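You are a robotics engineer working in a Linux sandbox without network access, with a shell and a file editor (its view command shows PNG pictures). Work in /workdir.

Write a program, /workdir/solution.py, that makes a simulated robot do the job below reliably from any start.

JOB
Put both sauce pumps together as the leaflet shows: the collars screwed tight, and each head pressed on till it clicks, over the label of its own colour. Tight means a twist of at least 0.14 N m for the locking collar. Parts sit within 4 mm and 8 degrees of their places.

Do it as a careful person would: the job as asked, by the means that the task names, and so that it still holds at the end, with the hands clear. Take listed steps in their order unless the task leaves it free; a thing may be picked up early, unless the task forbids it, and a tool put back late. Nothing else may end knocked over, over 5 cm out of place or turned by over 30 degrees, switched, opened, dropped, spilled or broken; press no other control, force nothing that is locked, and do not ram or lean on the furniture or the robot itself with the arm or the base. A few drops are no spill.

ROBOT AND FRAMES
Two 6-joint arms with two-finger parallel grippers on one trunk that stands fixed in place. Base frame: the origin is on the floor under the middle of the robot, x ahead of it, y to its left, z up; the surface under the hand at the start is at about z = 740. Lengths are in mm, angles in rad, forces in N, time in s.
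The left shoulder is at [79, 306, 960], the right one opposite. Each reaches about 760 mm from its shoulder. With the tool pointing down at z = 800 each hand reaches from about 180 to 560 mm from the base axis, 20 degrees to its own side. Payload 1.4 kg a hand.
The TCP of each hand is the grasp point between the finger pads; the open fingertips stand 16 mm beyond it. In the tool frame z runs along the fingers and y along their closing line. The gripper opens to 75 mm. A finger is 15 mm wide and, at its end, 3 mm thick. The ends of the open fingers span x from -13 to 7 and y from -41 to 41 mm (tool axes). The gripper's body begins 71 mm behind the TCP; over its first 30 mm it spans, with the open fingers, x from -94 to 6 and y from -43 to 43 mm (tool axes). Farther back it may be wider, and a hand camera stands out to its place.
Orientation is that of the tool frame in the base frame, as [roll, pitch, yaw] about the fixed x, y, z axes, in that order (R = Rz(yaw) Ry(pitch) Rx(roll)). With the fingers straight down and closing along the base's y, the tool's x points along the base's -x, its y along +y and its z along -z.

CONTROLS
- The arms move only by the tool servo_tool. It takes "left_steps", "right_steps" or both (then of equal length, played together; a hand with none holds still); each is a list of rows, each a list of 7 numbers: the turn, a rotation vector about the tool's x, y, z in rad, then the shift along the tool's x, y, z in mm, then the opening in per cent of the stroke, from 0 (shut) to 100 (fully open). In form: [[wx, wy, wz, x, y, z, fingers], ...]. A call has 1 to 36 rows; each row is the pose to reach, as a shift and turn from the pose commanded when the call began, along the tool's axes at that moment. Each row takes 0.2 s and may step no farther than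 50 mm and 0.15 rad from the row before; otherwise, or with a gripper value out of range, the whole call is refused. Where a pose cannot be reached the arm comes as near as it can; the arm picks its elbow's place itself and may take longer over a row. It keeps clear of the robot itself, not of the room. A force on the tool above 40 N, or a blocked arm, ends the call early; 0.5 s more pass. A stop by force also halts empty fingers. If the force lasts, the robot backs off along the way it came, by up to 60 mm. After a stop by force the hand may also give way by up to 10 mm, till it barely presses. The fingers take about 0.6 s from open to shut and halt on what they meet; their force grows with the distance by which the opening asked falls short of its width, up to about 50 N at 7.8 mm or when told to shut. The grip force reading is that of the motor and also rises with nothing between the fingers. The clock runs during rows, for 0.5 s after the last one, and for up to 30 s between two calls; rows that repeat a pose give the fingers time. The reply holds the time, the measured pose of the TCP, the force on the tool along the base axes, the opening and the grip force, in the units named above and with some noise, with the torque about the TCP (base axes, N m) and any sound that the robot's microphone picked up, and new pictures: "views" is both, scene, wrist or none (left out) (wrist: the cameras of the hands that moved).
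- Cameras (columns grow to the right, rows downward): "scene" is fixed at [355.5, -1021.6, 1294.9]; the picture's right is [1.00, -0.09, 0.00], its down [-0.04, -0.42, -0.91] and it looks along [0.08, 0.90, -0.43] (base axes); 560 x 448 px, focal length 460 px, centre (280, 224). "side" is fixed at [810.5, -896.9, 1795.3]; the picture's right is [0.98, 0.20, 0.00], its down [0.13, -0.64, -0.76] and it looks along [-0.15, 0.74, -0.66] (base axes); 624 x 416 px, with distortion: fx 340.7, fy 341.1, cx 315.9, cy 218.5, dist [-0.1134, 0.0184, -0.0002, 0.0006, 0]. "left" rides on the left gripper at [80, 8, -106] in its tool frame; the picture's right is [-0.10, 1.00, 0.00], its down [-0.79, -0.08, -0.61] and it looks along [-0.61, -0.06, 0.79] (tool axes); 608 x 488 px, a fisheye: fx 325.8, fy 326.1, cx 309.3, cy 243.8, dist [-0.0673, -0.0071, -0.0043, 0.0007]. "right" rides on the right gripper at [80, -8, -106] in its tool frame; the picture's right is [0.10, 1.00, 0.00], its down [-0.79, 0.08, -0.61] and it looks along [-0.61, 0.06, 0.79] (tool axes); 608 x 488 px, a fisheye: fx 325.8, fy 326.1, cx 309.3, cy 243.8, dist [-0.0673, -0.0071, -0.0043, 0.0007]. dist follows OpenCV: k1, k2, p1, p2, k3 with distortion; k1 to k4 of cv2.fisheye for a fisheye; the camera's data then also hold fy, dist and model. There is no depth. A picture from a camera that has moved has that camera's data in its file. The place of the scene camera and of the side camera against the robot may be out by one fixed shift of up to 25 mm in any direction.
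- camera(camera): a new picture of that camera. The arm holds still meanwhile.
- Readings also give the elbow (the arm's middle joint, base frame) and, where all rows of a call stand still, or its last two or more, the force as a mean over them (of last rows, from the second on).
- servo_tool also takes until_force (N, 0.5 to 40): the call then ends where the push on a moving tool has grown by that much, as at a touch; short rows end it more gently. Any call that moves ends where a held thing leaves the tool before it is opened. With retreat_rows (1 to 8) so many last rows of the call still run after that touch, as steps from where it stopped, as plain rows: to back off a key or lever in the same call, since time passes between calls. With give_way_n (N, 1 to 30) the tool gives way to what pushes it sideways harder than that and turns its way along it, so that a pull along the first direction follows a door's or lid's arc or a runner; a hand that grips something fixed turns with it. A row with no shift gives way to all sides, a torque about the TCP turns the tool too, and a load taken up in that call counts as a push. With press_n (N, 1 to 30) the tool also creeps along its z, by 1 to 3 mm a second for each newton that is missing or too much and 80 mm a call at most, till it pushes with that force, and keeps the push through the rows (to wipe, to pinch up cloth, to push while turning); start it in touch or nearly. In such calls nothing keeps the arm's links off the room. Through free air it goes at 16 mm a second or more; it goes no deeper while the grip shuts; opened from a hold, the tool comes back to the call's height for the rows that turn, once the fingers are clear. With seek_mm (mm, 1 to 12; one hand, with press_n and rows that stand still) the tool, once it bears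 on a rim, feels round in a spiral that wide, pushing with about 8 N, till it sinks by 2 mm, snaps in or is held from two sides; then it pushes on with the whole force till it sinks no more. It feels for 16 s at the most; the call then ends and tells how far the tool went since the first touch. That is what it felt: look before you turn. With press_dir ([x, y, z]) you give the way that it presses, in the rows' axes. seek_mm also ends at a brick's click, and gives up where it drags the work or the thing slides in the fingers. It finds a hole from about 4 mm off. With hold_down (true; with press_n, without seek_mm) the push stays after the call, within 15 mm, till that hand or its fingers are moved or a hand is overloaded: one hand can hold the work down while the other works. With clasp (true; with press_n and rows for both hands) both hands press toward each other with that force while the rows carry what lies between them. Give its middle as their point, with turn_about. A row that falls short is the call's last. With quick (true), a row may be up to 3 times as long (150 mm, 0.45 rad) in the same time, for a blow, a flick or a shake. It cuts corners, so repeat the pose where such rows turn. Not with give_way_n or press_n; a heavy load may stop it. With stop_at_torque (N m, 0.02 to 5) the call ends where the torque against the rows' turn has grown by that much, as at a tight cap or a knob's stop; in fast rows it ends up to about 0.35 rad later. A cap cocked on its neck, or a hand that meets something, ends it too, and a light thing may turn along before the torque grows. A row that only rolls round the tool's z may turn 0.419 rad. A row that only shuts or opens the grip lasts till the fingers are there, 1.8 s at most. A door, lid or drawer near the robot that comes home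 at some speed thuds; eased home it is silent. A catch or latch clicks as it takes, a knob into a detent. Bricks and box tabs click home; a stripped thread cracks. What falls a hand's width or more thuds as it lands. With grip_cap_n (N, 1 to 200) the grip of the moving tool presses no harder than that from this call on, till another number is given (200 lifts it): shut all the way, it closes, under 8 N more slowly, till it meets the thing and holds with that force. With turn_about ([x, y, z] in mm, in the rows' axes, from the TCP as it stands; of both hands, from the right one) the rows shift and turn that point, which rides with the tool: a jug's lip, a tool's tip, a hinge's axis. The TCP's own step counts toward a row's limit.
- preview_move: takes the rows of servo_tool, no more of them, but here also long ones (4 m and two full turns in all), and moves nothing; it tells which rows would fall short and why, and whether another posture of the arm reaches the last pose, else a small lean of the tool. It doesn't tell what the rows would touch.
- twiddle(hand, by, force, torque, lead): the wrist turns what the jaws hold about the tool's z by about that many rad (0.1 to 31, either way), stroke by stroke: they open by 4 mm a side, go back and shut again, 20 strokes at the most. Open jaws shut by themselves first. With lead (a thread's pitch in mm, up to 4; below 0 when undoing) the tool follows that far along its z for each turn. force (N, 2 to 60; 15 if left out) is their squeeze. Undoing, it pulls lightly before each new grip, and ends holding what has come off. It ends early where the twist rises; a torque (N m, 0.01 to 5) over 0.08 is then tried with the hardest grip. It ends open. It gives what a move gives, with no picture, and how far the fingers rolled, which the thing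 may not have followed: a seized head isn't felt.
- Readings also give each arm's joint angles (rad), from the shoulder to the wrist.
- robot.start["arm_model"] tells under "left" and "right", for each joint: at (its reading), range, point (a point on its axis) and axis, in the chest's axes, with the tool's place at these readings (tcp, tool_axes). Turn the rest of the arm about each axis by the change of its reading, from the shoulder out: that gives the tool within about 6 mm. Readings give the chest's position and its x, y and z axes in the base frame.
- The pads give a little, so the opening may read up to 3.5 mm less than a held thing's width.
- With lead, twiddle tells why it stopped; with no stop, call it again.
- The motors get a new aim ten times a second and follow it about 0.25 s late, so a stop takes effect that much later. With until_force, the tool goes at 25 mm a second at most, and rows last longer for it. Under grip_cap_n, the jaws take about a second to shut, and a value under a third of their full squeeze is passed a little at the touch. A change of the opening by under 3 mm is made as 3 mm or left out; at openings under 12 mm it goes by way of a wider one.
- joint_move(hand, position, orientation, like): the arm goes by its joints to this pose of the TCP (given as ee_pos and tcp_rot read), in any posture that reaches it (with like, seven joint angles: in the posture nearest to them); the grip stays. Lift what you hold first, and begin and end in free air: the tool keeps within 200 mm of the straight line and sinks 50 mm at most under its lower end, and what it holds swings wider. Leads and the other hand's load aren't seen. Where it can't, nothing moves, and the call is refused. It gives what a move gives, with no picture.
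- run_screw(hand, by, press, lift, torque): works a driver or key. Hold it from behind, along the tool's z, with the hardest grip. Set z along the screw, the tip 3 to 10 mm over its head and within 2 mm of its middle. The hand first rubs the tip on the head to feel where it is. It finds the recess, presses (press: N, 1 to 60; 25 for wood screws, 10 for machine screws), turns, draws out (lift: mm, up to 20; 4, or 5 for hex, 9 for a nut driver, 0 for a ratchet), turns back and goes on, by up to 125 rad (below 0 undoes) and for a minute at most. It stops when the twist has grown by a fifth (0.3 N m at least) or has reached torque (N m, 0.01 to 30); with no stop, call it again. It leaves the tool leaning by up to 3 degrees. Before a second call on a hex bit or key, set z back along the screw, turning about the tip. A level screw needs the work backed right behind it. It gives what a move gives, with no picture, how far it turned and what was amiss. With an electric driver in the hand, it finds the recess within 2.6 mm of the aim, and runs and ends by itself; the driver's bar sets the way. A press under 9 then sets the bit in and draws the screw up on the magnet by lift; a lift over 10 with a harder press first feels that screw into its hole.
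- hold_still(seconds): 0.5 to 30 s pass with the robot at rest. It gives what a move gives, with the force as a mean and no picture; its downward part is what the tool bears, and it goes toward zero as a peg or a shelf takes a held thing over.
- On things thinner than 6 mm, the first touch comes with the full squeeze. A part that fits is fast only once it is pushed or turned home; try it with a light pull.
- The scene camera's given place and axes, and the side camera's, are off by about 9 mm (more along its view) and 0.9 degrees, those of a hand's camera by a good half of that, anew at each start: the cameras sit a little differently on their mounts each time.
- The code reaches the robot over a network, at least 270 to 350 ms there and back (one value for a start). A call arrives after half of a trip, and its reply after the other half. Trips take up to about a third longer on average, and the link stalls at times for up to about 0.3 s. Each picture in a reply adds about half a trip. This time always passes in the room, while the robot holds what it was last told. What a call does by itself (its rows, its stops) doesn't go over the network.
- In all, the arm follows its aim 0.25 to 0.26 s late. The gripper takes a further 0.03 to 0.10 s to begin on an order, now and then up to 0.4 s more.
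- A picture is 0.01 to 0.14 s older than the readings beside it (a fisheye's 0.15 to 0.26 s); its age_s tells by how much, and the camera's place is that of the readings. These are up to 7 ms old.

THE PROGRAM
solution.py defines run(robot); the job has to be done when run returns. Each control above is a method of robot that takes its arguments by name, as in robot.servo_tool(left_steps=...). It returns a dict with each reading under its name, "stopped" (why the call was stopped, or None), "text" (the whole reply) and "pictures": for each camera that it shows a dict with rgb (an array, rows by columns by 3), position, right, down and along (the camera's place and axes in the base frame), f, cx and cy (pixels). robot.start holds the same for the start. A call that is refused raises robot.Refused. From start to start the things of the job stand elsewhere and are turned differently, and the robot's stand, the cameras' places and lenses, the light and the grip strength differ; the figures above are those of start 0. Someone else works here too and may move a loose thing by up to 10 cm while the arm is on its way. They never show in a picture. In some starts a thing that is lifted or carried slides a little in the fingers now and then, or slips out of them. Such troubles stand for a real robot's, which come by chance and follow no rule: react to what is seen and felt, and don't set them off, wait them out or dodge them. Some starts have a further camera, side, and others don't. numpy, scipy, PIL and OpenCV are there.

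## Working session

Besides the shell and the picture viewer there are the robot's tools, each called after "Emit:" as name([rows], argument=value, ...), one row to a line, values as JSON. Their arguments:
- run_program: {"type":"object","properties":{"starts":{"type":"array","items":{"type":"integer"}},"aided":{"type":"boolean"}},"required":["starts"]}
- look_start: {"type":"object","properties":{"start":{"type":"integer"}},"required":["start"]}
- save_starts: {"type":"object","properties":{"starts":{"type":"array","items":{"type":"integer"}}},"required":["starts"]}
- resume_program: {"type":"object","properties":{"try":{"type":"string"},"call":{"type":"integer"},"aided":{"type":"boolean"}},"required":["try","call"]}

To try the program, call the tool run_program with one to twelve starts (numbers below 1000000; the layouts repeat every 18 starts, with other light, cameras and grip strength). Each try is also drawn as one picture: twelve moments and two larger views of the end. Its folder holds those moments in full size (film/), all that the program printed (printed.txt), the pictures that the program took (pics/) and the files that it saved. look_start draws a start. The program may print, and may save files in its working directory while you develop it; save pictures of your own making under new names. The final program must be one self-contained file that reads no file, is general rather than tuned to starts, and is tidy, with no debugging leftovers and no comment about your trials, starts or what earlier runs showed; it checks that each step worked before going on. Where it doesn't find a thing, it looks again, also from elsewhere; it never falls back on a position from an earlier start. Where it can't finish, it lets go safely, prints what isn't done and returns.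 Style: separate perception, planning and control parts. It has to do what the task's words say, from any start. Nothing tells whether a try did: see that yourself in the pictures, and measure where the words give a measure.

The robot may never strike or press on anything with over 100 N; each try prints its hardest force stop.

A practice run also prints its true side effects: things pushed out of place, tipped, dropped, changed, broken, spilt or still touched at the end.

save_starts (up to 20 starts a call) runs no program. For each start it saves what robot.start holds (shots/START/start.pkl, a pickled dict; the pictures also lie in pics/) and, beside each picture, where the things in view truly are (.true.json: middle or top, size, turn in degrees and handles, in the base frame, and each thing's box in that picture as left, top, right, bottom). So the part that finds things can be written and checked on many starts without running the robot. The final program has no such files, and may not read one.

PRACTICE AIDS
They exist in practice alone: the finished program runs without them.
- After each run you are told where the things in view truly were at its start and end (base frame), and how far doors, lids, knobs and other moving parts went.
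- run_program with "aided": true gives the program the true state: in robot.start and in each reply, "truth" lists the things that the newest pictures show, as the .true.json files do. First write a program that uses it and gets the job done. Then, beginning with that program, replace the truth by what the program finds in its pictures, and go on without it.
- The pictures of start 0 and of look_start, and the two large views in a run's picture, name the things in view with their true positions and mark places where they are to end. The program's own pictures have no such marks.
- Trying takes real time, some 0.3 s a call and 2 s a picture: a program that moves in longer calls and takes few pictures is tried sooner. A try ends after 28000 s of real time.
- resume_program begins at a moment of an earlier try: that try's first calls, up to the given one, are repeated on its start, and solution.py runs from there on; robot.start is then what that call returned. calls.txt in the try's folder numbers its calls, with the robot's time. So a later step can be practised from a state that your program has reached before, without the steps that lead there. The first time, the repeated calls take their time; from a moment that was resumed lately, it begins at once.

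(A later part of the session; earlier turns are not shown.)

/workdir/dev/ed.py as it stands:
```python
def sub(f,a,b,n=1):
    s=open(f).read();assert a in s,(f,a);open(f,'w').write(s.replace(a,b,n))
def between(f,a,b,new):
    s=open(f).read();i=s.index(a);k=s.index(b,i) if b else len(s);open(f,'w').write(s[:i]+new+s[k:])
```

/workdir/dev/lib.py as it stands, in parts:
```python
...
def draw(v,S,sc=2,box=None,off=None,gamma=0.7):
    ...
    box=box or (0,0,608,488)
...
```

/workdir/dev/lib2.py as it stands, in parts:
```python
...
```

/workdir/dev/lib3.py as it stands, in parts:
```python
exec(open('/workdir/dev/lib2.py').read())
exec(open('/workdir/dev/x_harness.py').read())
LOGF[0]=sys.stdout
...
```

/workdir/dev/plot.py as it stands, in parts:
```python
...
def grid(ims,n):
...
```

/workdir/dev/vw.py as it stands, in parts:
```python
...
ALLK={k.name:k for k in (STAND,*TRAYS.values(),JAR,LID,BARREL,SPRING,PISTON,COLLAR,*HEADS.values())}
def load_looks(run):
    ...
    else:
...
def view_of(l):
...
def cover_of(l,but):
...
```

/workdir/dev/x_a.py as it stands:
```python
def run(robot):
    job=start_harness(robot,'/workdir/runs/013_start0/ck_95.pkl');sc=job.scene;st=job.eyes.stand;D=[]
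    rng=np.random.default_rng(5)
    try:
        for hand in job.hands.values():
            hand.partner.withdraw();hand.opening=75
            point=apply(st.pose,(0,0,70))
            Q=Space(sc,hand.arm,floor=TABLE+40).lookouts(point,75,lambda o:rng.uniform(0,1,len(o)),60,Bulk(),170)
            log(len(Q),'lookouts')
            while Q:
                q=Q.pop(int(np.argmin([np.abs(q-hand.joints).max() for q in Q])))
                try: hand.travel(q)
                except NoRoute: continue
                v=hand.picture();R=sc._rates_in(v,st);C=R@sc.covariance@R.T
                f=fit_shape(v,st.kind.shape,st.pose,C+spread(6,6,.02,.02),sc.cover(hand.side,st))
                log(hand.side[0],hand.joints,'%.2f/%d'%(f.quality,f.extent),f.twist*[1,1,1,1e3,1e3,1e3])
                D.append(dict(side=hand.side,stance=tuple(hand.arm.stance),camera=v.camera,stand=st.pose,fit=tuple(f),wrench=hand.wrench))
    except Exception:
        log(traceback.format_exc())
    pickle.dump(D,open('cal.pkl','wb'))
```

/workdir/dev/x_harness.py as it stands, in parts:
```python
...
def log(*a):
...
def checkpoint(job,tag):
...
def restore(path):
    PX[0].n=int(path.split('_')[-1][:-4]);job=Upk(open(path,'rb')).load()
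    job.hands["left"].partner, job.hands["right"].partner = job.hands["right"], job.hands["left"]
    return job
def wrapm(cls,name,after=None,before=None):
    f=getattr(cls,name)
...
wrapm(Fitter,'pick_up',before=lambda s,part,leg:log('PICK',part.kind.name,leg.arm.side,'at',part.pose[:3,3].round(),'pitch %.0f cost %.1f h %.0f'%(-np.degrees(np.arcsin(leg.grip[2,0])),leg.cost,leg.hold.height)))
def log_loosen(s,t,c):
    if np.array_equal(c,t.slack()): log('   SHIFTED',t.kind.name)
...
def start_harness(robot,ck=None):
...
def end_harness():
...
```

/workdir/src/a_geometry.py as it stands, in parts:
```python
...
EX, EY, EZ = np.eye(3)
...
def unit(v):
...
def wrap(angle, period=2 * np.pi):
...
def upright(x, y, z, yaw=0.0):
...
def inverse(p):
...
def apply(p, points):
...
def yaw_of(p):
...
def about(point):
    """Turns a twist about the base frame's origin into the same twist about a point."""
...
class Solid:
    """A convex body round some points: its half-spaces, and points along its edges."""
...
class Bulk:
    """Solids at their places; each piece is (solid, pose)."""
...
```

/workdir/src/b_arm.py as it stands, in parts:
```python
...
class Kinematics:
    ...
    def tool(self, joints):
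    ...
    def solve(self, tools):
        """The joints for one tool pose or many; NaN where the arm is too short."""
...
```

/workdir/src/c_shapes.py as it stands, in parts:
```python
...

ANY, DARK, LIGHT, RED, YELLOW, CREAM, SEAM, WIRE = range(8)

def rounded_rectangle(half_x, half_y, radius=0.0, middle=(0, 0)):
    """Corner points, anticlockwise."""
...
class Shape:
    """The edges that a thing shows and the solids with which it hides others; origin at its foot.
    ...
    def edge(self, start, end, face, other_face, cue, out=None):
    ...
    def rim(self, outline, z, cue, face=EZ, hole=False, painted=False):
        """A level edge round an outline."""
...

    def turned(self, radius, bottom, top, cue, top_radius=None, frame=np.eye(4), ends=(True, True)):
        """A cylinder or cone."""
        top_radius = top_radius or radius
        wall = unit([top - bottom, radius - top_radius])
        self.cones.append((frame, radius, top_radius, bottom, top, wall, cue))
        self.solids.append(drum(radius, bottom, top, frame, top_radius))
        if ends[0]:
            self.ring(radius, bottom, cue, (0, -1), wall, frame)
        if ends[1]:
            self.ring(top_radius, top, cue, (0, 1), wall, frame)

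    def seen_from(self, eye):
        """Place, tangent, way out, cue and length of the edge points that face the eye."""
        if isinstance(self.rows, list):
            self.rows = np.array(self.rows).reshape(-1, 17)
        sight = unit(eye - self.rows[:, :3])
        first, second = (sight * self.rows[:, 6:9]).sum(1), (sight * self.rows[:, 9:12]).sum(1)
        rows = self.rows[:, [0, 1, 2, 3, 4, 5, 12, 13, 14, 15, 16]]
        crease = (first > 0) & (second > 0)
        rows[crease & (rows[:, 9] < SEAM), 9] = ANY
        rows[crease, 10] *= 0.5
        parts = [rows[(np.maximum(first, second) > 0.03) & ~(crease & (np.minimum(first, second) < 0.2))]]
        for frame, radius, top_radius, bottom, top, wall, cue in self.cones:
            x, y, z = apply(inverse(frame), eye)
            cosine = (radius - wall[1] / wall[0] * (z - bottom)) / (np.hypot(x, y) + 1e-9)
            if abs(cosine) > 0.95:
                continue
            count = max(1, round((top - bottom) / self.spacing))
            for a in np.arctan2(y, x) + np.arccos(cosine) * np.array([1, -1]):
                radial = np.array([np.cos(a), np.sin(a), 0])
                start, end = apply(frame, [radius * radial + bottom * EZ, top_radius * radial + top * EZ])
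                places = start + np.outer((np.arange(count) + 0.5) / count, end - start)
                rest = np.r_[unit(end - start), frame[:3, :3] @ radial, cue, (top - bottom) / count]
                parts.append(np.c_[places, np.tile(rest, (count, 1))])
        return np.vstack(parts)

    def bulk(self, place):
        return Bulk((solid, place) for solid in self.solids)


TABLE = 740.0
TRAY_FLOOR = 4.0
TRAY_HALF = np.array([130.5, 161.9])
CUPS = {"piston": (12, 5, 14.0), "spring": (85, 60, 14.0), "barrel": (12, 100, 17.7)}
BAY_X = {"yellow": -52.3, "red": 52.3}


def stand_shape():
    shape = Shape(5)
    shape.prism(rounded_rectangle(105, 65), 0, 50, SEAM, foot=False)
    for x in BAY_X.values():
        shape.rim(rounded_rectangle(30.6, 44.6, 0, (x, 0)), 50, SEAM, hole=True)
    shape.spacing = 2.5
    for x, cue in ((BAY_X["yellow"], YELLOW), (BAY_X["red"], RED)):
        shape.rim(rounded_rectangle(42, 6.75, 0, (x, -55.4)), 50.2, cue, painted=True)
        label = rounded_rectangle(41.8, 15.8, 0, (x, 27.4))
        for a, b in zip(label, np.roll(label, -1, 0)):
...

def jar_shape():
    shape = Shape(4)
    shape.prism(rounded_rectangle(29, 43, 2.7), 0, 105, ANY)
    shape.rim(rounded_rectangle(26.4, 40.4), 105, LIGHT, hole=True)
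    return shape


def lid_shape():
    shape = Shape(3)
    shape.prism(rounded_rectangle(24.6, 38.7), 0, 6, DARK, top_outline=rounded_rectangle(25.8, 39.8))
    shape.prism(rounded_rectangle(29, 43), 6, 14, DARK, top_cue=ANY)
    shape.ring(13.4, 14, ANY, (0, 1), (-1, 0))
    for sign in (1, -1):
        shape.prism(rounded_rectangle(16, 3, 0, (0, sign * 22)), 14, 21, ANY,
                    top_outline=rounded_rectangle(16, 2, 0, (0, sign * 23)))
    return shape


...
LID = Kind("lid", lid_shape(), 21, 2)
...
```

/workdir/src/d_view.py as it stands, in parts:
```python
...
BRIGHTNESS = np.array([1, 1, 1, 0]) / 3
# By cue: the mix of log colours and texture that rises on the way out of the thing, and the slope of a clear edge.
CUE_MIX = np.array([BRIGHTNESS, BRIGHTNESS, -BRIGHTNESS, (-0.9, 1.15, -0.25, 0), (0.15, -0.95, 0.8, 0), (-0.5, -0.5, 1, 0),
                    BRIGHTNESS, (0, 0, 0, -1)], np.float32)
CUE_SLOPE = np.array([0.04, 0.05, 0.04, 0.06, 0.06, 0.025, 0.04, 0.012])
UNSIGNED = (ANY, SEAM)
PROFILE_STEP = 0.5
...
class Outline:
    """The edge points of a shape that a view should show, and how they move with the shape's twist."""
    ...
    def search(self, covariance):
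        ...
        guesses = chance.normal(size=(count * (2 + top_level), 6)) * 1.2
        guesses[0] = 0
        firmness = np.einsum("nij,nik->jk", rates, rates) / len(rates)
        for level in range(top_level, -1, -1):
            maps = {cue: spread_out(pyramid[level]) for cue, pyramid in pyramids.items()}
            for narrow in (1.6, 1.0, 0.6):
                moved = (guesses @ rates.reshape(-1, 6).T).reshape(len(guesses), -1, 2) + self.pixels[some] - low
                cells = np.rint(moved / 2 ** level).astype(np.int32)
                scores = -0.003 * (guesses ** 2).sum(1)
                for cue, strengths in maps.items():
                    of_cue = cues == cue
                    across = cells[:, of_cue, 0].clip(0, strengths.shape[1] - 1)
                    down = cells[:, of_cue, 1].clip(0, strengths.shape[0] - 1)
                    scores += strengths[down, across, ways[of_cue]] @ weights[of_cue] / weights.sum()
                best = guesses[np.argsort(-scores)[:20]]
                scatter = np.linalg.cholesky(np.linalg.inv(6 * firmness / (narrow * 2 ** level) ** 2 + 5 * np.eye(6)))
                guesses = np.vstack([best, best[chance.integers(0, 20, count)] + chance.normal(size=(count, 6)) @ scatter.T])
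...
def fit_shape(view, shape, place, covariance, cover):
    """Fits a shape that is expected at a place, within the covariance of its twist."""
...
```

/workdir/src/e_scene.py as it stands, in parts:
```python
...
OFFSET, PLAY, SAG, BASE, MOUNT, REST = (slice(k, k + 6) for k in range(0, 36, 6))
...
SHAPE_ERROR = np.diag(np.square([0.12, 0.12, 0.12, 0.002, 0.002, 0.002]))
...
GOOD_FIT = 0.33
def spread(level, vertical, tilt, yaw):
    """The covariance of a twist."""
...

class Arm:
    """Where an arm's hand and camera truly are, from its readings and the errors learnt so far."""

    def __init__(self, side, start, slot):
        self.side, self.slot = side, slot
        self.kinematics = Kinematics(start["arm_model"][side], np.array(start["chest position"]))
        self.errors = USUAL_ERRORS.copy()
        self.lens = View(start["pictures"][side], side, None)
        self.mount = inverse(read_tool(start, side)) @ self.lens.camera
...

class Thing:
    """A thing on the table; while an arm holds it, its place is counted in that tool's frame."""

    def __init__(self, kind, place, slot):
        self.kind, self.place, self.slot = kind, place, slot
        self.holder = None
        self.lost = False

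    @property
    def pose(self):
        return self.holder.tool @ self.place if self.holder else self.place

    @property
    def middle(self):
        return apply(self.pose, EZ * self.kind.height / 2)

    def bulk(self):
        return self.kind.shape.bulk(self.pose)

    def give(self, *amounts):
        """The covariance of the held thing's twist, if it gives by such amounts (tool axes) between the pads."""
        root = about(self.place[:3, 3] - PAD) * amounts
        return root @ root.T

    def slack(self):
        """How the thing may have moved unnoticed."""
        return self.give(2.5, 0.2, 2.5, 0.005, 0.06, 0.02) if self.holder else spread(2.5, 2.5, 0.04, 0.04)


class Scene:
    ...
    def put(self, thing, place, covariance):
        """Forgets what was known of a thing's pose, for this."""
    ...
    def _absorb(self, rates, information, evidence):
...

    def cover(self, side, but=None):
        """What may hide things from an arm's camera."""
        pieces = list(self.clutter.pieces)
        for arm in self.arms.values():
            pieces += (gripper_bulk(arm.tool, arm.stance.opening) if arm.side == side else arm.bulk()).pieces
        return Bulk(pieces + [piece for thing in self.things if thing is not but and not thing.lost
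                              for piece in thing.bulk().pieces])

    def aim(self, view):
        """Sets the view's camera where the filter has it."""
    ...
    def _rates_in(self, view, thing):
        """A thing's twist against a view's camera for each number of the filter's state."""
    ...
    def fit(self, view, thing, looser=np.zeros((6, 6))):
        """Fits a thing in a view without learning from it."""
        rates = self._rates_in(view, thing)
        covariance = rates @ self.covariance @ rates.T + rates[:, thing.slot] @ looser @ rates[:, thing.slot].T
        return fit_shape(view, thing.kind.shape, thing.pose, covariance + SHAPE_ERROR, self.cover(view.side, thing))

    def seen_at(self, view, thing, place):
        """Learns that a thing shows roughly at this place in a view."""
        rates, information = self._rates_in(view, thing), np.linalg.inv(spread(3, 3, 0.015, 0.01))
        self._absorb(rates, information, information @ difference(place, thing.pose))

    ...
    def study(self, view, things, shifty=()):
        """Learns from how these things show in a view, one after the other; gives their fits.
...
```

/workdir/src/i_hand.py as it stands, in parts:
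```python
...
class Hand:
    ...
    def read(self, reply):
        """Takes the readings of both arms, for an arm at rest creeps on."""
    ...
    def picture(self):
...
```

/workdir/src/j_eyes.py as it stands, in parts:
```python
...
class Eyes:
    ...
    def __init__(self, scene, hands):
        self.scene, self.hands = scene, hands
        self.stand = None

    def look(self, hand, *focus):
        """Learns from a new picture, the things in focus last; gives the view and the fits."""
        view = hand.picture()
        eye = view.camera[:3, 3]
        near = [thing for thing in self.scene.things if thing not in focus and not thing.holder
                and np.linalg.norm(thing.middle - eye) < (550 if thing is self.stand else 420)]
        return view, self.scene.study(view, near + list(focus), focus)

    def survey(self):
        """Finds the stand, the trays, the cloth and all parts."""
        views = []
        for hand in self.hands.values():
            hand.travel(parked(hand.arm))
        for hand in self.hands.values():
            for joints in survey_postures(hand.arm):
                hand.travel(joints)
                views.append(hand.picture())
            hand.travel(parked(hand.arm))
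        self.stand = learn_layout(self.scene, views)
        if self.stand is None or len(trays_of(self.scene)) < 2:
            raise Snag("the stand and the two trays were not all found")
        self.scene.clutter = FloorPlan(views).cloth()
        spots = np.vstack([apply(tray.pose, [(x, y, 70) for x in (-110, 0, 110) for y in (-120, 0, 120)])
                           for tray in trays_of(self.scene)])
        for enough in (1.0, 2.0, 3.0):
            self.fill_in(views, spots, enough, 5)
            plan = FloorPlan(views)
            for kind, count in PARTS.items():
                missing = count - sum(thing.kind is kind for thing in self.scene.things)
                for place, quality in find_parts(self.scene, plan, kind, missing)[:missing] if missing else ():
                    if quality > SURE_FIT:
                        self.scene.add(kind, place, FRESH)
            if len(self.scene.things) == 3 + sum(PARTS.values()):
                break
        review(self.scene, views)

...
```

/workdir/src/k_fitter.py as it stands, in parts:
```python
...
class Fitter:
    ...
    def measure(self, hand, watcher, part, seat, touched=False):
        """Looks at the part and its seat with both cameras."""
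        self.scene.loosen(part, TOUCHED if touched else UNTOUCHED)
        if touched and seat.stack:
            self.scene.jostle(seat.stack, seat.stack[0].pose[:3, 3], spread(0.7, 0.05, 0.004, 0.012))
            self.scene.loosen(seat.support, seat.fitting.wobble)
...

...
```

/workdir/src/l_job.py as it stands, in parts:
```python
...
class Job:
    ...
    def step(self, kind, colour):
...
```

View /workdir/runs/020_start0/film.png

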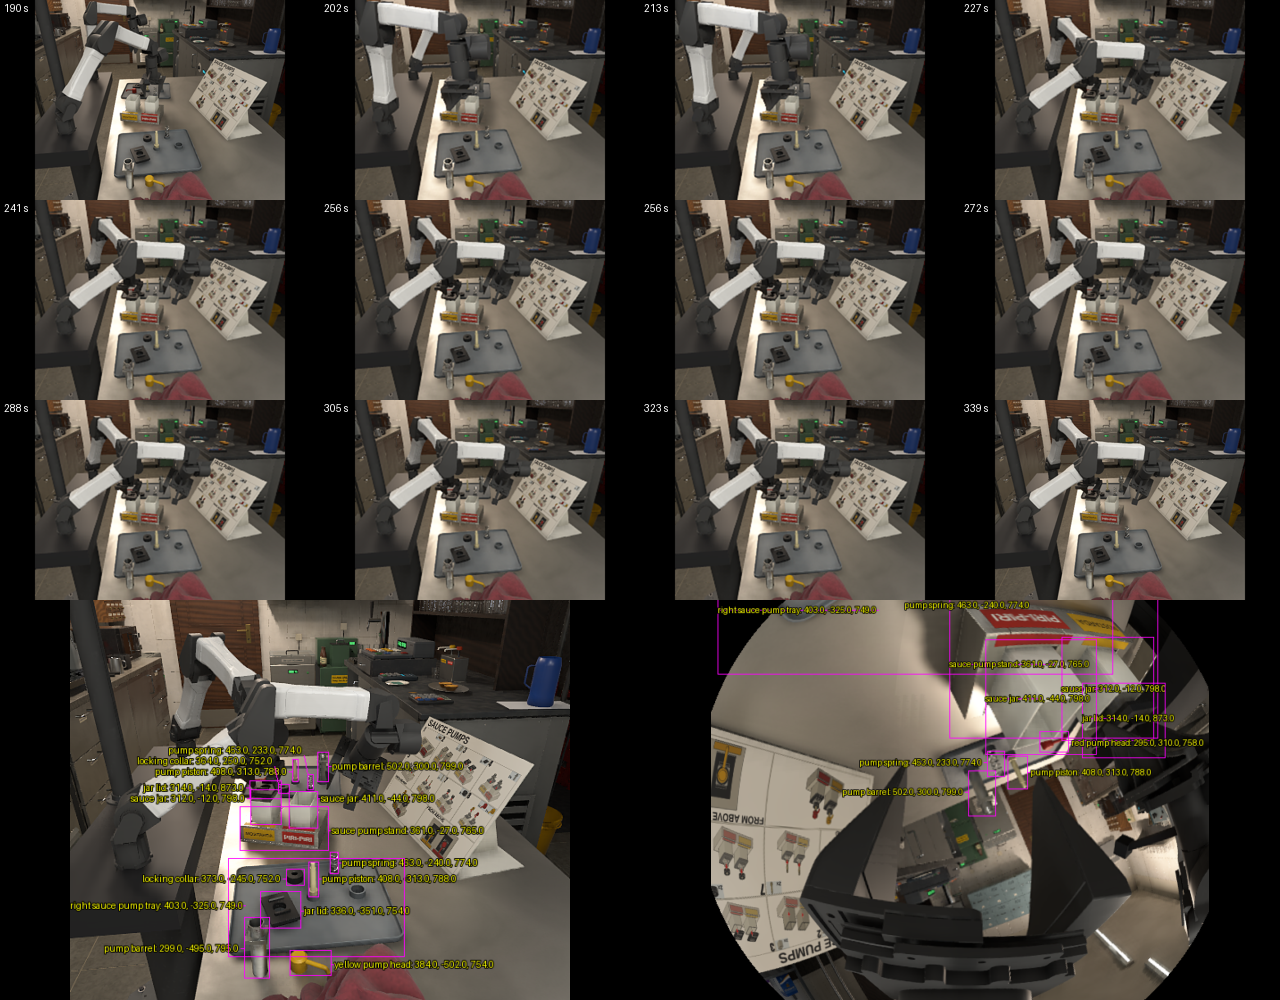

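```bash
cd /workdir && export OMP_NUM_THREADS=1 OPENBLAS_NUM_THREADS=1 && cat > dev/t33.py <<'EOF'
exec(open('/workdir/dev/vw.py').read().split("if __name__")[0])
L=load_looks('019');ims=[]
for n in (108,110,117):
    l=L[n];v=view_of(l)
    items=[Outline(v,ALLK[nm].shape,p,cover_of(l,i)).pixels for i,(nm,p,f,lost,h) in enumerate(l['things']) if f]
    for it in ([],items): ims.append(draw(v,it,3.4,(170,20,400,130),.7,str(n)))
cv2.imwrite('/workdir/v/a.jpg',grid(ims,2),[1,90])
EOF
python dev/t33.py
```

```text
(no output)
```

View /workdir/v/a.jpg

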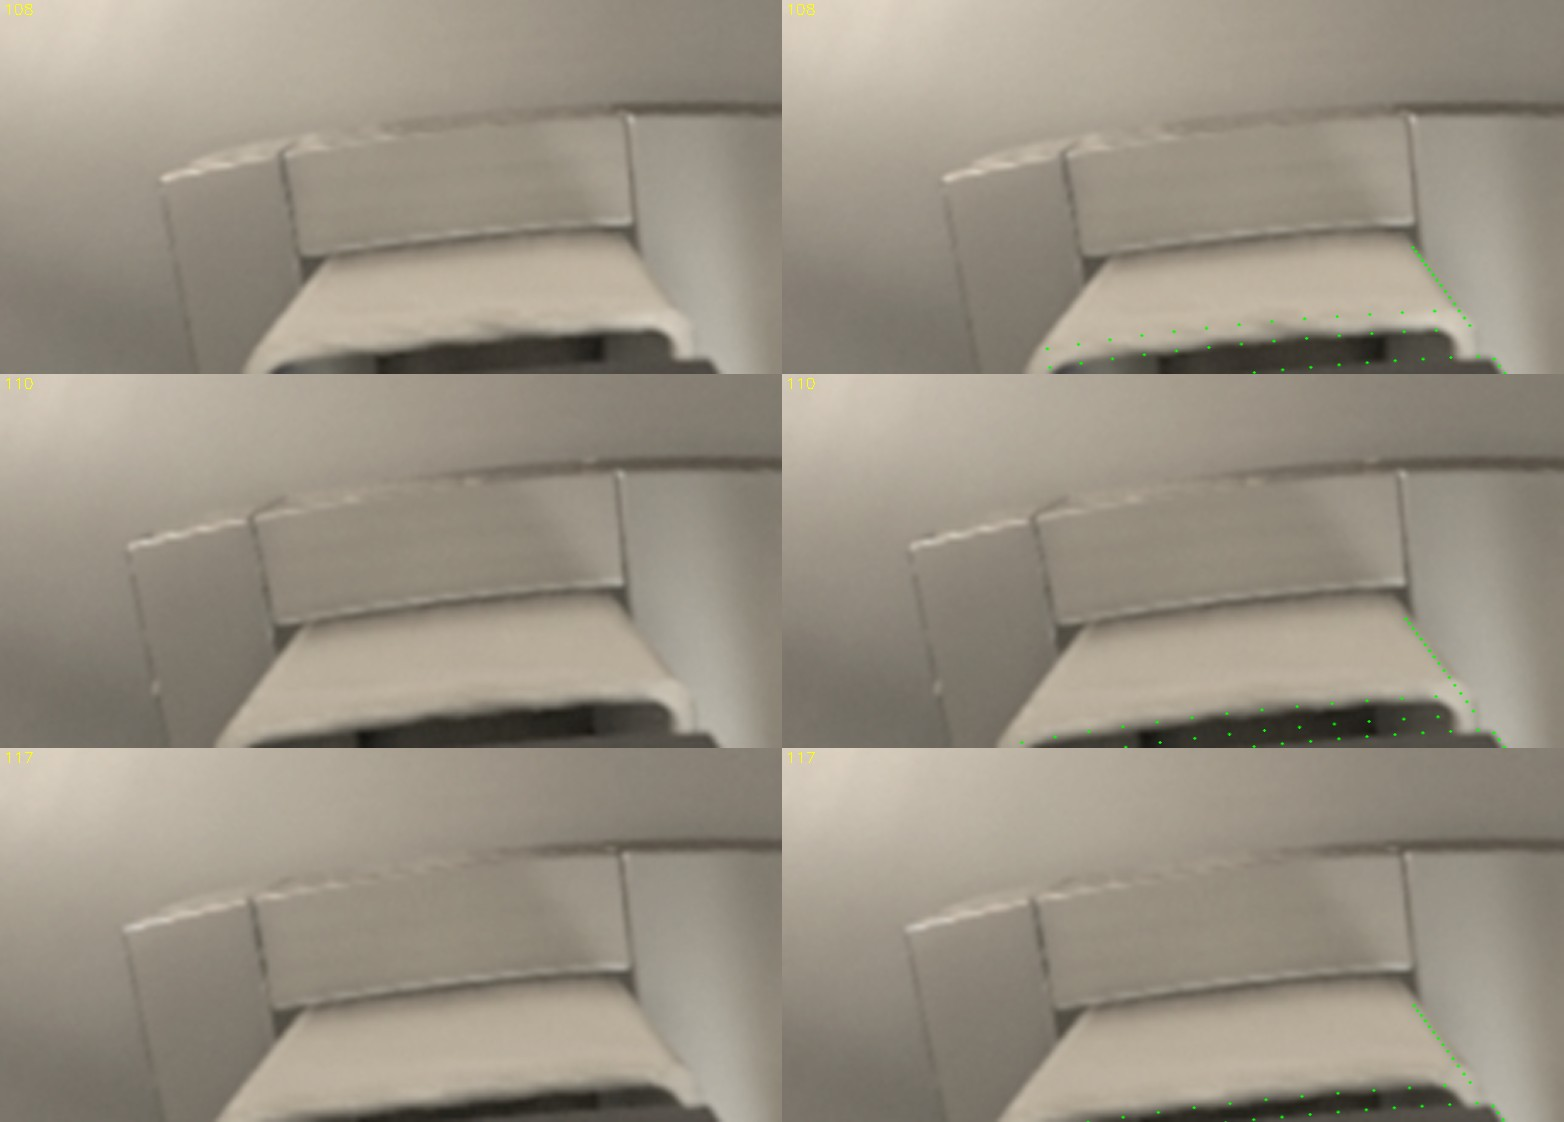

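```bash
cd /workdir && export OMP_NUM_THREADS=1 OPENBLAS_NUM_THREADS=1 && python - <<'EOF'
exec(open('dev/ed.py').read())
f='src/c_shapes.py'
sub(f,"ANY, DARK, LIGHT, RED, YELLOW, CREAM, SEAM, WIRE = range(8)","""# The contrast to expect at an edge. Where both of its faces show, the cues before SEAM count as ANY;
# a RIM's top is lighter than its wall, and a LIP is lighter than all that shows beside it.
ANY, DARK, RED, YELLOW, CREAM, SEAM, WIRE, RIM, LIP = range(9)""")
sub(f,"""    def turned(self, radius, bottom, top, cue, top_radius=None, frame=np.eye(4), ends=(True, True)):
        \"\"\"A cylinder or cone.\"\"\"
        top_radius = top_radius or radius
        wall = unit([top - bottom, radius - top_radius])
        self.cones.append((frame, radius, top_radius, bottom, top, wall, cue))
""","""    def rounded_corners(self, half_x, half_y, radius, bottom, top, cue):
        for k, (sx, sy) in enumerate(((1, 1), (-1, 1), (-1, -1), (1, -1))):
            frame = upright(sx * (half_x - radius), sy * (half_y - radius), 0, (k + 0.5) * np.pi / 2)
            self.cones.append((frame, radius, radius, bottom, top, (1, 0), cue, np.pi / 4))

    def turned(self, radius, bottom, top, cue, top_radius=None, frame=np.eye(4), ends=(True, True)):
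        \"\"\"A cylinder or cone.\"\"\"
        top_radius = top_radius or radius
        wall = unit([top - bottom, radius - top_radius])
        self.cones.append((frame, radius, top_radius, bottom, top, wall, cue, np.pi))
""")
sub(f,"""        rows[crease & (rows[:, 9] < SEAM), 9] = ANY
""","""        rows[np.where(crease, rows[:, 9] < SEAM, rows[:, 9] == RIM), 9] = ANY
        rows[crease, 6:9] = unit(self.rows[crease, 9:12] - self.rows[crease, 6:9])
""")
sub(f,"for frame, radius, top_radius, bottom, top, wall, cue in self.cones:","for frame, radius, top_radius, bottom, top, wall, cue, arc in self.cones:")
sub(f,"""            for a in np.arctan2(y, x) + np.arccos(cosine) * np.array([1, -1]):
""","""            sides = wrap(np.arctan2(y, x) + np.arccos(cosine) * np.array([1, -1]))
            for a in sides[np.abs(sides) <= arc]:
""")
sub(f,"""        return Bulk((solid, place) for solid in self.solids)

""","""        return Bulk((solid, place) for solid in self.solids)


class Group:
    \"\"\"Shapes at their places, as one shape.\"\"\"

    def __init__(self, members):
        self.members = members

    def seen_from(self, eye):
        parts = [shape.seen_from(apply(inverse(place), eye)) for shape, place in self.members]
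        for rows, (_, place) in zip(parts, self.members):
            rows[:, :9] = rows[:, :9] @ block_diag(*[place[:3, :3].T] * 3) + np.r_[place[:3, 3], np.zeros(6)]
        return np.vstack(parts)

    def bulk(self, place):
        return Bulk((solid, place @ own) for shape, own in self.members for solid in shape.solids)

""")
between(f,"def jar_shape","def lid_shape","""def jar_shape():
    shape = Shape(3)
    outline = rounded_rectangle(29, 43, 2.7)
    shape.rim(outline, 0, ANY, -EZ)
    shape.rim(outline, 105, RIM)
    shape.rim(rounded_rectangle(26.4, 40.4, 1.5), 105, LIP, hole=True)
    shape.rounded_corners(29, 43, 2.7, 0, 105, ANY)
    shape.solids.append(Solid([(*corner, z) for corner in outline for z in (0, 105)]))
    return shape


""")
f='src/d_view.py'
between(f,"CUE_MIX = ","UNSIGNED","""CUE_MIX = np.array([BRIGHTNESS, BRIGHTNESS, (-0.9, 1.15, -0.25, 0), (0.15, -0.95, 0.8, 0), (-0.5, -0.5, 1, 0),
                    BRIGHTNESS, (0, 0, 0, -1), -BRIGHTNESS, -BRIGHTNESS], np.float32)
CUE_SLOPE = np.array([0.04, 0.05, 0.06, 0.06, 0.025, 0.04, 0.012, 0.04, 0.04])
""")
sub(f,"scores = -0.003 * (guesses ** 2).sum(1)","scores = -(0.002 + 0.3 / self.weights.sum()) * (guesses ** 2).sum(1)")
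f='src/e_scene.py'
between(f,"class Thing:","    @property\n    def pose",'''class Thing:
    """A thing on the table; while an arm holds it, its place is counted in that tool's frame."""

    def __init__(self, kind, place, slot):
        self.kind, self.place, self.slot = kind, place, slot
        self.holder = None
        self.lost = False
        self.freedom = NUDGE

''')
sub(f,"if self.holder else spread(2.5, 2.5, 0.04, 0.04)","if self.holder else self.freedom")
sub(f,'''class Arm:''','''NUDGE = spread(2.5, 0.1, 0.002, 0.04)
ASTRAY = spread(4, 4, 0.014, 0.014)


class Arm:''')
sub(f,'''    def cover(self, side, but=None):''','''    def cover(self, side, but=()):''')
sub(f,"if thing is not but and not thing.lost","if thing not in but and not thing.lost")
sub(f,"self.cover(view.side, thing))","self.cover(view.side, [thing]))")
sub(f,'''    def seen_at(self''','''    def take_bearings(self, view, things):
        """Allows that the view's camera is farther off than expected, if all these things together fit better so."""
        arm = self.aim(view)
        origin = pose(arm.tool[:3, 3])
        group = Group([(thing.kind.shape, inverse(origin) @ thing.pose) for thing in things])
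        rates = about(origin[:3, 3] - things[0].pose[:3, 3]) @ self._rates_in(view, things[0])
        expected = rates @ self.covariance @ rates.T + SHAPE_ERROR
        near, far = (fit_shape(view, group, origin, covariance, self.cover(view.side, things))
                     for covariance in (expected, expected + ASTRAY))
        fit = far if (far.quality - near.quality) * far.extent > 4 else near
        if fit.quality > GOOD_FIT:
            damping = np.linalg.inv(np.eye(6) + fit.information @ spread(0.8, 0.8, 0.003, 0.003))
            information = damping @ fit.information
            if fit.twist @ information @ np.linalg.solve(np.eye(6) + expected @ information, fit.twist) > 14:
                self.covariance[arm.slot, arm.slot][REST, REST] += ASTRAY
            self._absorb(rates, information, damping @ fit.evidence)
        return fit

    def seen_at(self''')
f='src/j_eyes.py'
between(f,"    def look(self","    def survey",'''    def look(self, hand, *focus):
        """Learns from a new picture, the things in focus last; gives the view and the fits."""
        view = hand.picture()
        near = [thing for thing in self.scene.things if not thing.holder and not thing.lost
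                and np.linalg.norm(thing.middle - view.camera[:3, 3]) < (550 if thing is self.stand else 420)]
        if near and np.abs(hand.joints - self.last_postures[hand]).max() > 0.1:
            self.scene.take_bearings(view, near)
        self.last_postures[hand] = hand.joints
        return view, self.scene.study(view, [thing for thing in near if thing not in focus] + list(focus), focus)

''')
sub(f,"        self.stand = None\n","        self.stand = None\n        self.last_postures = {hand: hand.joints for hand in hands.values()}\n")
f='dev/x_harness.py'
sub(f,"""    return job
def wrapm""","""    if not hasattr(job.eyes,'last_postures'): job.eyes.last_postures={h:h.joints for h in job.hands.values()}
    for t in job.scene.things:
        if not hasattr(t,'freedom'): t.freedom=NUDGE
    return job
def wrapm""")
sub(f,"def log_loosen","""wrapm(Scene,'take_bearings',lambda s,f,v,t:log('   bearings %.2f/%d'%(f.quality,f.extent),(f.twist*[1,1,1,1e3,1e3,1e3]).round(1),'ASTRAY' if s.covariance[s.arms[v.side].slot,s.arms[v.side].slot][30,30]>.6 else ''))
wrapm(Hand,'land',lambda s,r,t,ru:log('    land',(r*1e3).round(1),np.sign(ru).astype(int)))
def log_loosen""")
EOF
grep -n "LIGHT" src/*.py; cat dev/t21.py
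```

```text
exec(open('/workdir/dev/t19.py').read().split("if __name__")[0])
for s in map(int,sys.argv[1:]):
    sc,views=load(s);T=start_truth(s);t0=time.time()
    by={side:[v for v in views if v.side==side] for side in SIDES}
    for side,vs in by.items():
        for v in vs[:2]: sc.study_fingers(v)
        stand=sight_stand(sc,vs)
        for v in vs: sc.study(v,[stand])
    find_trays(sc,views,stand)
    for v in views: sc.study(v,sc.things)
    sc.doubt_again()
    for side,vs in by.items():
        for v in vs[:2]: sc.study_fingers(v)
    for v in views: sc.study(v,sc.things)
    G=stand.pose@inverse(T[0][1])
    print('START',s,round(time.time()-t0,1),[difference(t.pose,G@p)[[0,1,5]] for t in sc.things for k,p in T if k is t.kind])
    plan=FloorPlan(views)
    for kind,n in ((JAR,2),(LID,2),(BARREL,2),(HEADS['red'],1),(HEADS['yellow'],1),(COLLAR,2),(PISTON,2),(SPRING,2)):
        F=find_parts(sc,plan,kind,n);o=[]
        for p,q in F[:n+2]:
            d=min((difference(p,G@tp) for k,tp in T if k is kind),key=lambda d:np.linalg.norm(d[:3]))
            o.append('%.2f(%.0f,%.0f)'%(q,np.linalg.norm(d[:3]),57*wrap(d[5],2*np.pi/kind.folds) if kind.folds else 0))
        for p,q in F[:n]: sc.add(kind,p,spread(2,.1,.002,.05))
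        print('  ',kind.name,*o,end=';')
    print(round(time.time()-t0,1))
    sc.clutter=plan.cloth();print('   cloth',len(sc.clutter.pieces),sc.clutter.pieces and (sc.clutter.corners().min(0),sc.clutter.corners().max(0)))
    pickle.dump((sc,views),open(f'/tmp/sc{s}.pkl','wb')) if 0 else 0
```

```bash
cd /workdir && export OMP_NUM_THREADS=1 OPENBLAS_NUM_THREADS=1 && python - <<'EOF'
exec(open('dev/ed.py').read())
f='src/k_fitter.py'
sub(f,"spread(0.7, 0.05, 0.004, 0.012)","spread(0.6, 0.02, 0.001, 0.01)")
sub('src/i_hand.py',"tries=5","tries=8")
open('dev/x_a.py','w').write('''def run(robot):
    job=start_harness(robot,'/workdir/runs/013_start0/ck_95.pkl')
    for c,st in job.stacks.items():
        j=st[0];job.scene.put(j,upright(*j.pose[:2,3],746,yaw_of(j.pose)),spread(.6,.1,.001,.01))
    try:
        for kind in (LID,):
            for c in ('yellow','red'):
                job.step(kind,c);checkpoint(job,kind.name+c)
    except Exception:
        log(traceback.format_exc());checkpoint(job,'fail')
    end_harness()
''')
EOF
dev/build.sh dev/x_harness.py dev/x_a.py; (python dev/t21.py 0 1 2 3 > /tmp/a.txt 2>&1 & python dev/t21.py 4 5 6 7 8 > /tmp/b.txt 2>&1; wait; cat /tmp/a.txt /tmp/b.txt | grep -v cloth | cut -c1-420)
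```

```text
2200 solution.py
START 0 8.6 [array([ 0., -0.,  0.]), array([0.17, 1.35, 0.01]), array([ 0.75, -0.26, -0.  ])]
   jar 0.83(4,-0) 0.78(4,0) 0.42(16,-89) 0.30(33,-0);   lid 0.74(0,-0) 0.73(3,1) 0.40(21,1) 0.38(23,-89);   barrel 0.78(2,0) 0.55(3,1) 0.31(118,-5) 0.29(106,3);   red head 0.82(2,0) 0.21(887,100) 0.18(801,166);   yellow head 0.79(2,-1);   collar 0.86(0,0) 0.86(2,0) 0.00(149,0) 0.00(91,0);   piston 0.74(1,0) 0.72(2,0);   spring 0.81(1,0) 0.80(1,0) 0.35(342,0) 0.34(378,0);28.2
START 1 7.8 [array([-0., -0.,  0.]), array([1.24, 0.56, 0.  ]), array([-0.79, -1.1 ,  0.  ])]
   jar 0.79(3,0) 0.66(2,0) 0.41(19,-89) 0.39(18,89);   lid 0.76(2,0) 0.70(2,0) 0.37(22,-89) 0.32(20,-89);   barrel 0.61(4,-0) 0.59(1,0) 0.32(284,-10) 0.30(258,-1);   red head 0.81(1,0) 0.19(911,-173) 0.17(830,-141);   yellow head 0.76(4,1) 0.13(670,-67);   collar 0.85(1,0) 0.80(1,0) 0.27(327,0) 0.00(95,0);   piston 0.70(1,0) 0.63(3,0) 0.22(367,0) 0.22(356,0);   spring 0.80(2,0) 0.80(0,0) 0.41(466,0) 0.39(448,0);27.1
START 2 7.5 [array([-0.,  0.,  0.]), array([-0.46, -0.44, -0.  ]), array([-0.68, -1.47, -0.  ])]
   jar 0.79(1,1) 0.75(2,0) 0.33(353,-89) 0.33(345,-89);   lid 0.81(2,0) 0.76(2,0) 0.40(19,-0) 0.24(103,-44);   barrel 0.70(1,-0) 0.58(1,0) 0.29(170,7) 0.27(164,22);   red head 0.77(1,-0) 0.21(848,-167) 0.16(907,99);   yellow head 0.84(1,-1) 0.14(516,133) 0.11(214,-159);   collar 0.88(1,0) 0.82(1,0) 0.00(85,0) 0.00(149,0);   piston 0.72(2,0) 0.69(0,0) 0.22(365,0) 0.22(237,0);   spring 0.83(2,0) 0.78(1,0) 0.45(338,0) 0
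START 3 8.0 [array([-0., -0.,  0.]), array([ 2.99,  1.05, -0.01]), array([-3.14,  1.47, -0.01])]
   jar 0.79(2,-1) 0.32(433,-58) 0.24(292,-74) 0.21(198,56);   lid 0.85(5,-1) 0.79(2,-0) 0.51(17,-88) 0.23(203,-73);   barrel 0.72(4,1) 0.62(5,-4) 0.34(191,-1) 0.30(171,42);   red head 0.85(4,-0) 0.18(913,16) 0.14(635,-127);   yellow head 0.80(3,0) 0.14(657,-1) 0.12(131,-103);   collar 0.88(2,0) 0.84(3,0) 0.00(86,0) 0.00(96,0);   piston 0.78(3,0) 0.73(3,0) 0.19(238,0) 0.16(261,0);   spring 0.81(4,0) 0.81(2,0) 0.44(474
START 4 8.3 [array([-0.,  0.,  0.]), array([ 0.2 ,  0.17, -0.  ]), array([-0.55, -1.74, -0.  ])]
   jar 0.85(2,0) 0.71(3,-1) 0.42(20,-89) 0.41(20,89);   lid 0.78(2,-0) 0.73(2,0) 0.47(407,-88) 0.43(20,-0);   barrel 0.68(2,-0) 0.63(1,-1) 0.34(266,-10) 0.32(391,35);   red head 0.84(0,-0) 0.26(787,3) 0.23(879,93);   yellow head 0.81(3,0) 0.23(495,78) 0.14(614,-119);   collar 0.86(0,0) 0.85(1,0) 0.00(88,0) 0.00(89,0);   piston 0.74(1,0) 0.72(2,0) 0.22(381,0) 0.22(336,0);   spring 0.83(1,0) 0.80(2,0) 0.55(342,0) 0.49(
START 5 7.3 [array([ 0.,  0., -0.]), array([ 1.21,  0.76, -0.01]), array([-0.94, -0.86, -0.  ])]
   jar 0.81(2,-0) 0.79(5,-1) 0.48(17,88) 0.30(231,-64);   lid 0.81(2,-0) 0.72(0,-0) 0.49(430,80) 0.47(22,89);   barrel 0.63(1,-0) 0.61(2,1) 0.28(316,-27) 0.27(397,-0);   red head 0.85(1,-1) 0.23(654,-104) 0.17(935,95);   yellow head 0.79(1,-1) 0.20(384,71);   collar 0.88(1,0) 0.83(1,0) 0.00(88,0) 0.00(96,0);   piston 0.74(2,0) 0.70(1,0) 0.20(91,0) 0.17(248,0);   spring 0.82(2,0) 0.79(1,0) 0.49(332,0) 0.48(470,0);27.0
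START 6 7.5 [array([0., 0., 0.]), array([ 3.26,  1.29, -0.01]), array([-2.76,  0.11, -0.02])]
   jar 0.72(3,-1) 0.68(3,-2) 0.40(17,89) 0.24(151,-1);   lid 0.69(3,-1) 0.62(4,-1) 0.42(17,-89) 0.40(512,89);   barrel 0.45(4,-0) 0.45(2,-1) 0.25(333,23) 0.25(288,-41);   red head 0.82(3,-1) 0.18(550,-83) 0.17(405,70);   yellow head 0.73(3,-1) 0.14(570,-161) 0.12(612,-11);   collar 0.80(3,0) 0.77(2,0) 0.00(94,0) 0.00(84,0);   piston 0.68(3,0) 0.65(3,0) 0.18(271,0) 0.18(346,0);   spring 0.76(5,0) 0.75(3,0) 0.43(286,0)
START 7 7.5 [array([ 0., -0., -0.]), array([-0.36, -1.22,  0.01]), array([ 0.65,  1.1 , -0.01])]
   jar 0.82(1,-0) 0.70(3,0) 0.26(164,1) 0.21(262,-71);   lid 0.82(2,1) 0.77(1,0) 0.57(16,-89) 0.40(20,-89);   barrel 0.66(1,-2) 0.63(3,1) 0.33(181,1) 0.25(230,-2);   red head 0.80(2,0) 0.20(381,94) 0.17(642,-113);   yellow head 0.75(1,-0) 0.20(500,54) 0.16(590,21);   collar 0.86(0,0) 0.86(2,0) 0.00(94,0) 0.00(90,0);   piston 0.71(2,0) 0.69(1,0) 0.21(92,0) 0.19(323,0);   spring 0.81(2,0) 0.80(1,0) 0.42(310,0) 0.40(380
START 8 7.7 [array([-0.,  0.,  0.]), array([-0.89,  0.71,  0.01]), array([ 1.95, -1.45,  0.  ])]
   jar 0.84(3,1) 0.76(4,-0) 0.24(306,57) 0.24(255,77);   lid 0.73(3,1) 0.68(2,0) 0.42(422,76) 0.41(432,77);   barrel 0.58(4,4) 0.57(3,1) 0.30(183,13) 0.28(54,-16);   red head 0.85(2,1) 0.26(538,60) 0.14(544,-20);   yellow head 0.82(2,0) 0.15(411,60) 0.13(516,-125);   collar 0.88(1,0) 0.82(2,0) 0.00(148,0) 0.00(89,0);   piston 0.74(1,0) 0.68(2,0) 0.21(272,0) 0.17(411,0);   spring 0.82(1,0) 0.80(3,0) 0.45(354,0) 0.42(3
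```

Emit:
resume_program(try="013_start0", call=95, aided=true)

```text
start 0: the program ran to its end; ended at 323 s after 67 calls; force stops 0; side effects: pumps lid mustard is still touched; picture: runs/022_start0/film.png
truly, at the start (base frame, mm): sauce pump stand middle [361.0, -27.0, 765.0], turned -18.0 degrees; sauce jar middle [498.0, 384.0, 796.0], turned -98.0 degrees; jar lid middle [350.0, 403.0, 754.0], turned -98.0 degrees; pump barrel middle [502.0, 300.0, 799.0], turned -98.0 degrees; pump spring middle [453.0, 233.0, 774.0], turned -98.0 degrees; pump piston middle [408.0, 313.0, 788.0], turned -98.0 degrees; sauce jar middle [506.0, -378.0, 796.0], turned 88.0 degrees; jar lid middle [336.0, -351.0, 754.0], turned 16.0 degrees; pump barrel middle [299.0, -495.0, 795.0], turned 175.0 degrees; pump spring middle [463.0, -240.0, 774.0], turned -90.0 degrees; pump piston middle [408.0, -313.0, 788.0], turned -90.0 degrees; locking collar middle [364.0, 250.0, 752.0], turned -8.0 degrees; yellow pump head middle [384.0, -502.0, 754.0], turned 60.0 degrees; locking collar middle [373.0, -245.0, 752.0], turned 0.0 degrees; red pump head middle [295.0, 310.0, 758.0], turned -98.0 degrees; left sauce pump tray middle [405.0, 326.0, 749.0], turned -98.0 degrees
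truly, at the end (base frame, mm): sauce pump stand middle [361.0, -27.0, 765.0], turned -18.0 degrees; sauce jar middle [312.0, -12.0, 798.0], turned 162.0 degrees; jar lid middle [312.0, -14.0, 873.0], turned 162.0 degrees; pump barrel middle [502.0, 300.0, 799.0], turned -98.0 degrees; pump spring middle [453.0, 233.0, 774.0], turned -98.0 degrees; pump piston middle [408.0, 313.0, 788.0], turned -98.0 degrees; sauce jar middle [411.0, -44.0, 798.0], turned 162.0 degrees; jar lid middle [336.0, -351.0, 754.0], turned 16.0 degrees; pump barrel middle [299.0, -495.0, 795.0], turned 175.0 degrees; pump spring middle [463.0, -240.0, 774.0], turned -90.0 degrees; pump piston middle [408.0, -313.0, 788.0], turned -90.0 degrees; locking collar middle [364.0, 250.0, 752.0], turned -8.0 degrees; yellow pump head middle [384.0, -502.0, 754.0], turned 60.0 degrees; locking collar middle [373.0, -245.0, 752.0], turned 0.0 degrees; red pump head middle [295.0, 310.0, 758.0], turned -98.0 degrees; right sauce pump tray middle [403.0, -325.0, 749.0], turned -90.0 degrees
```

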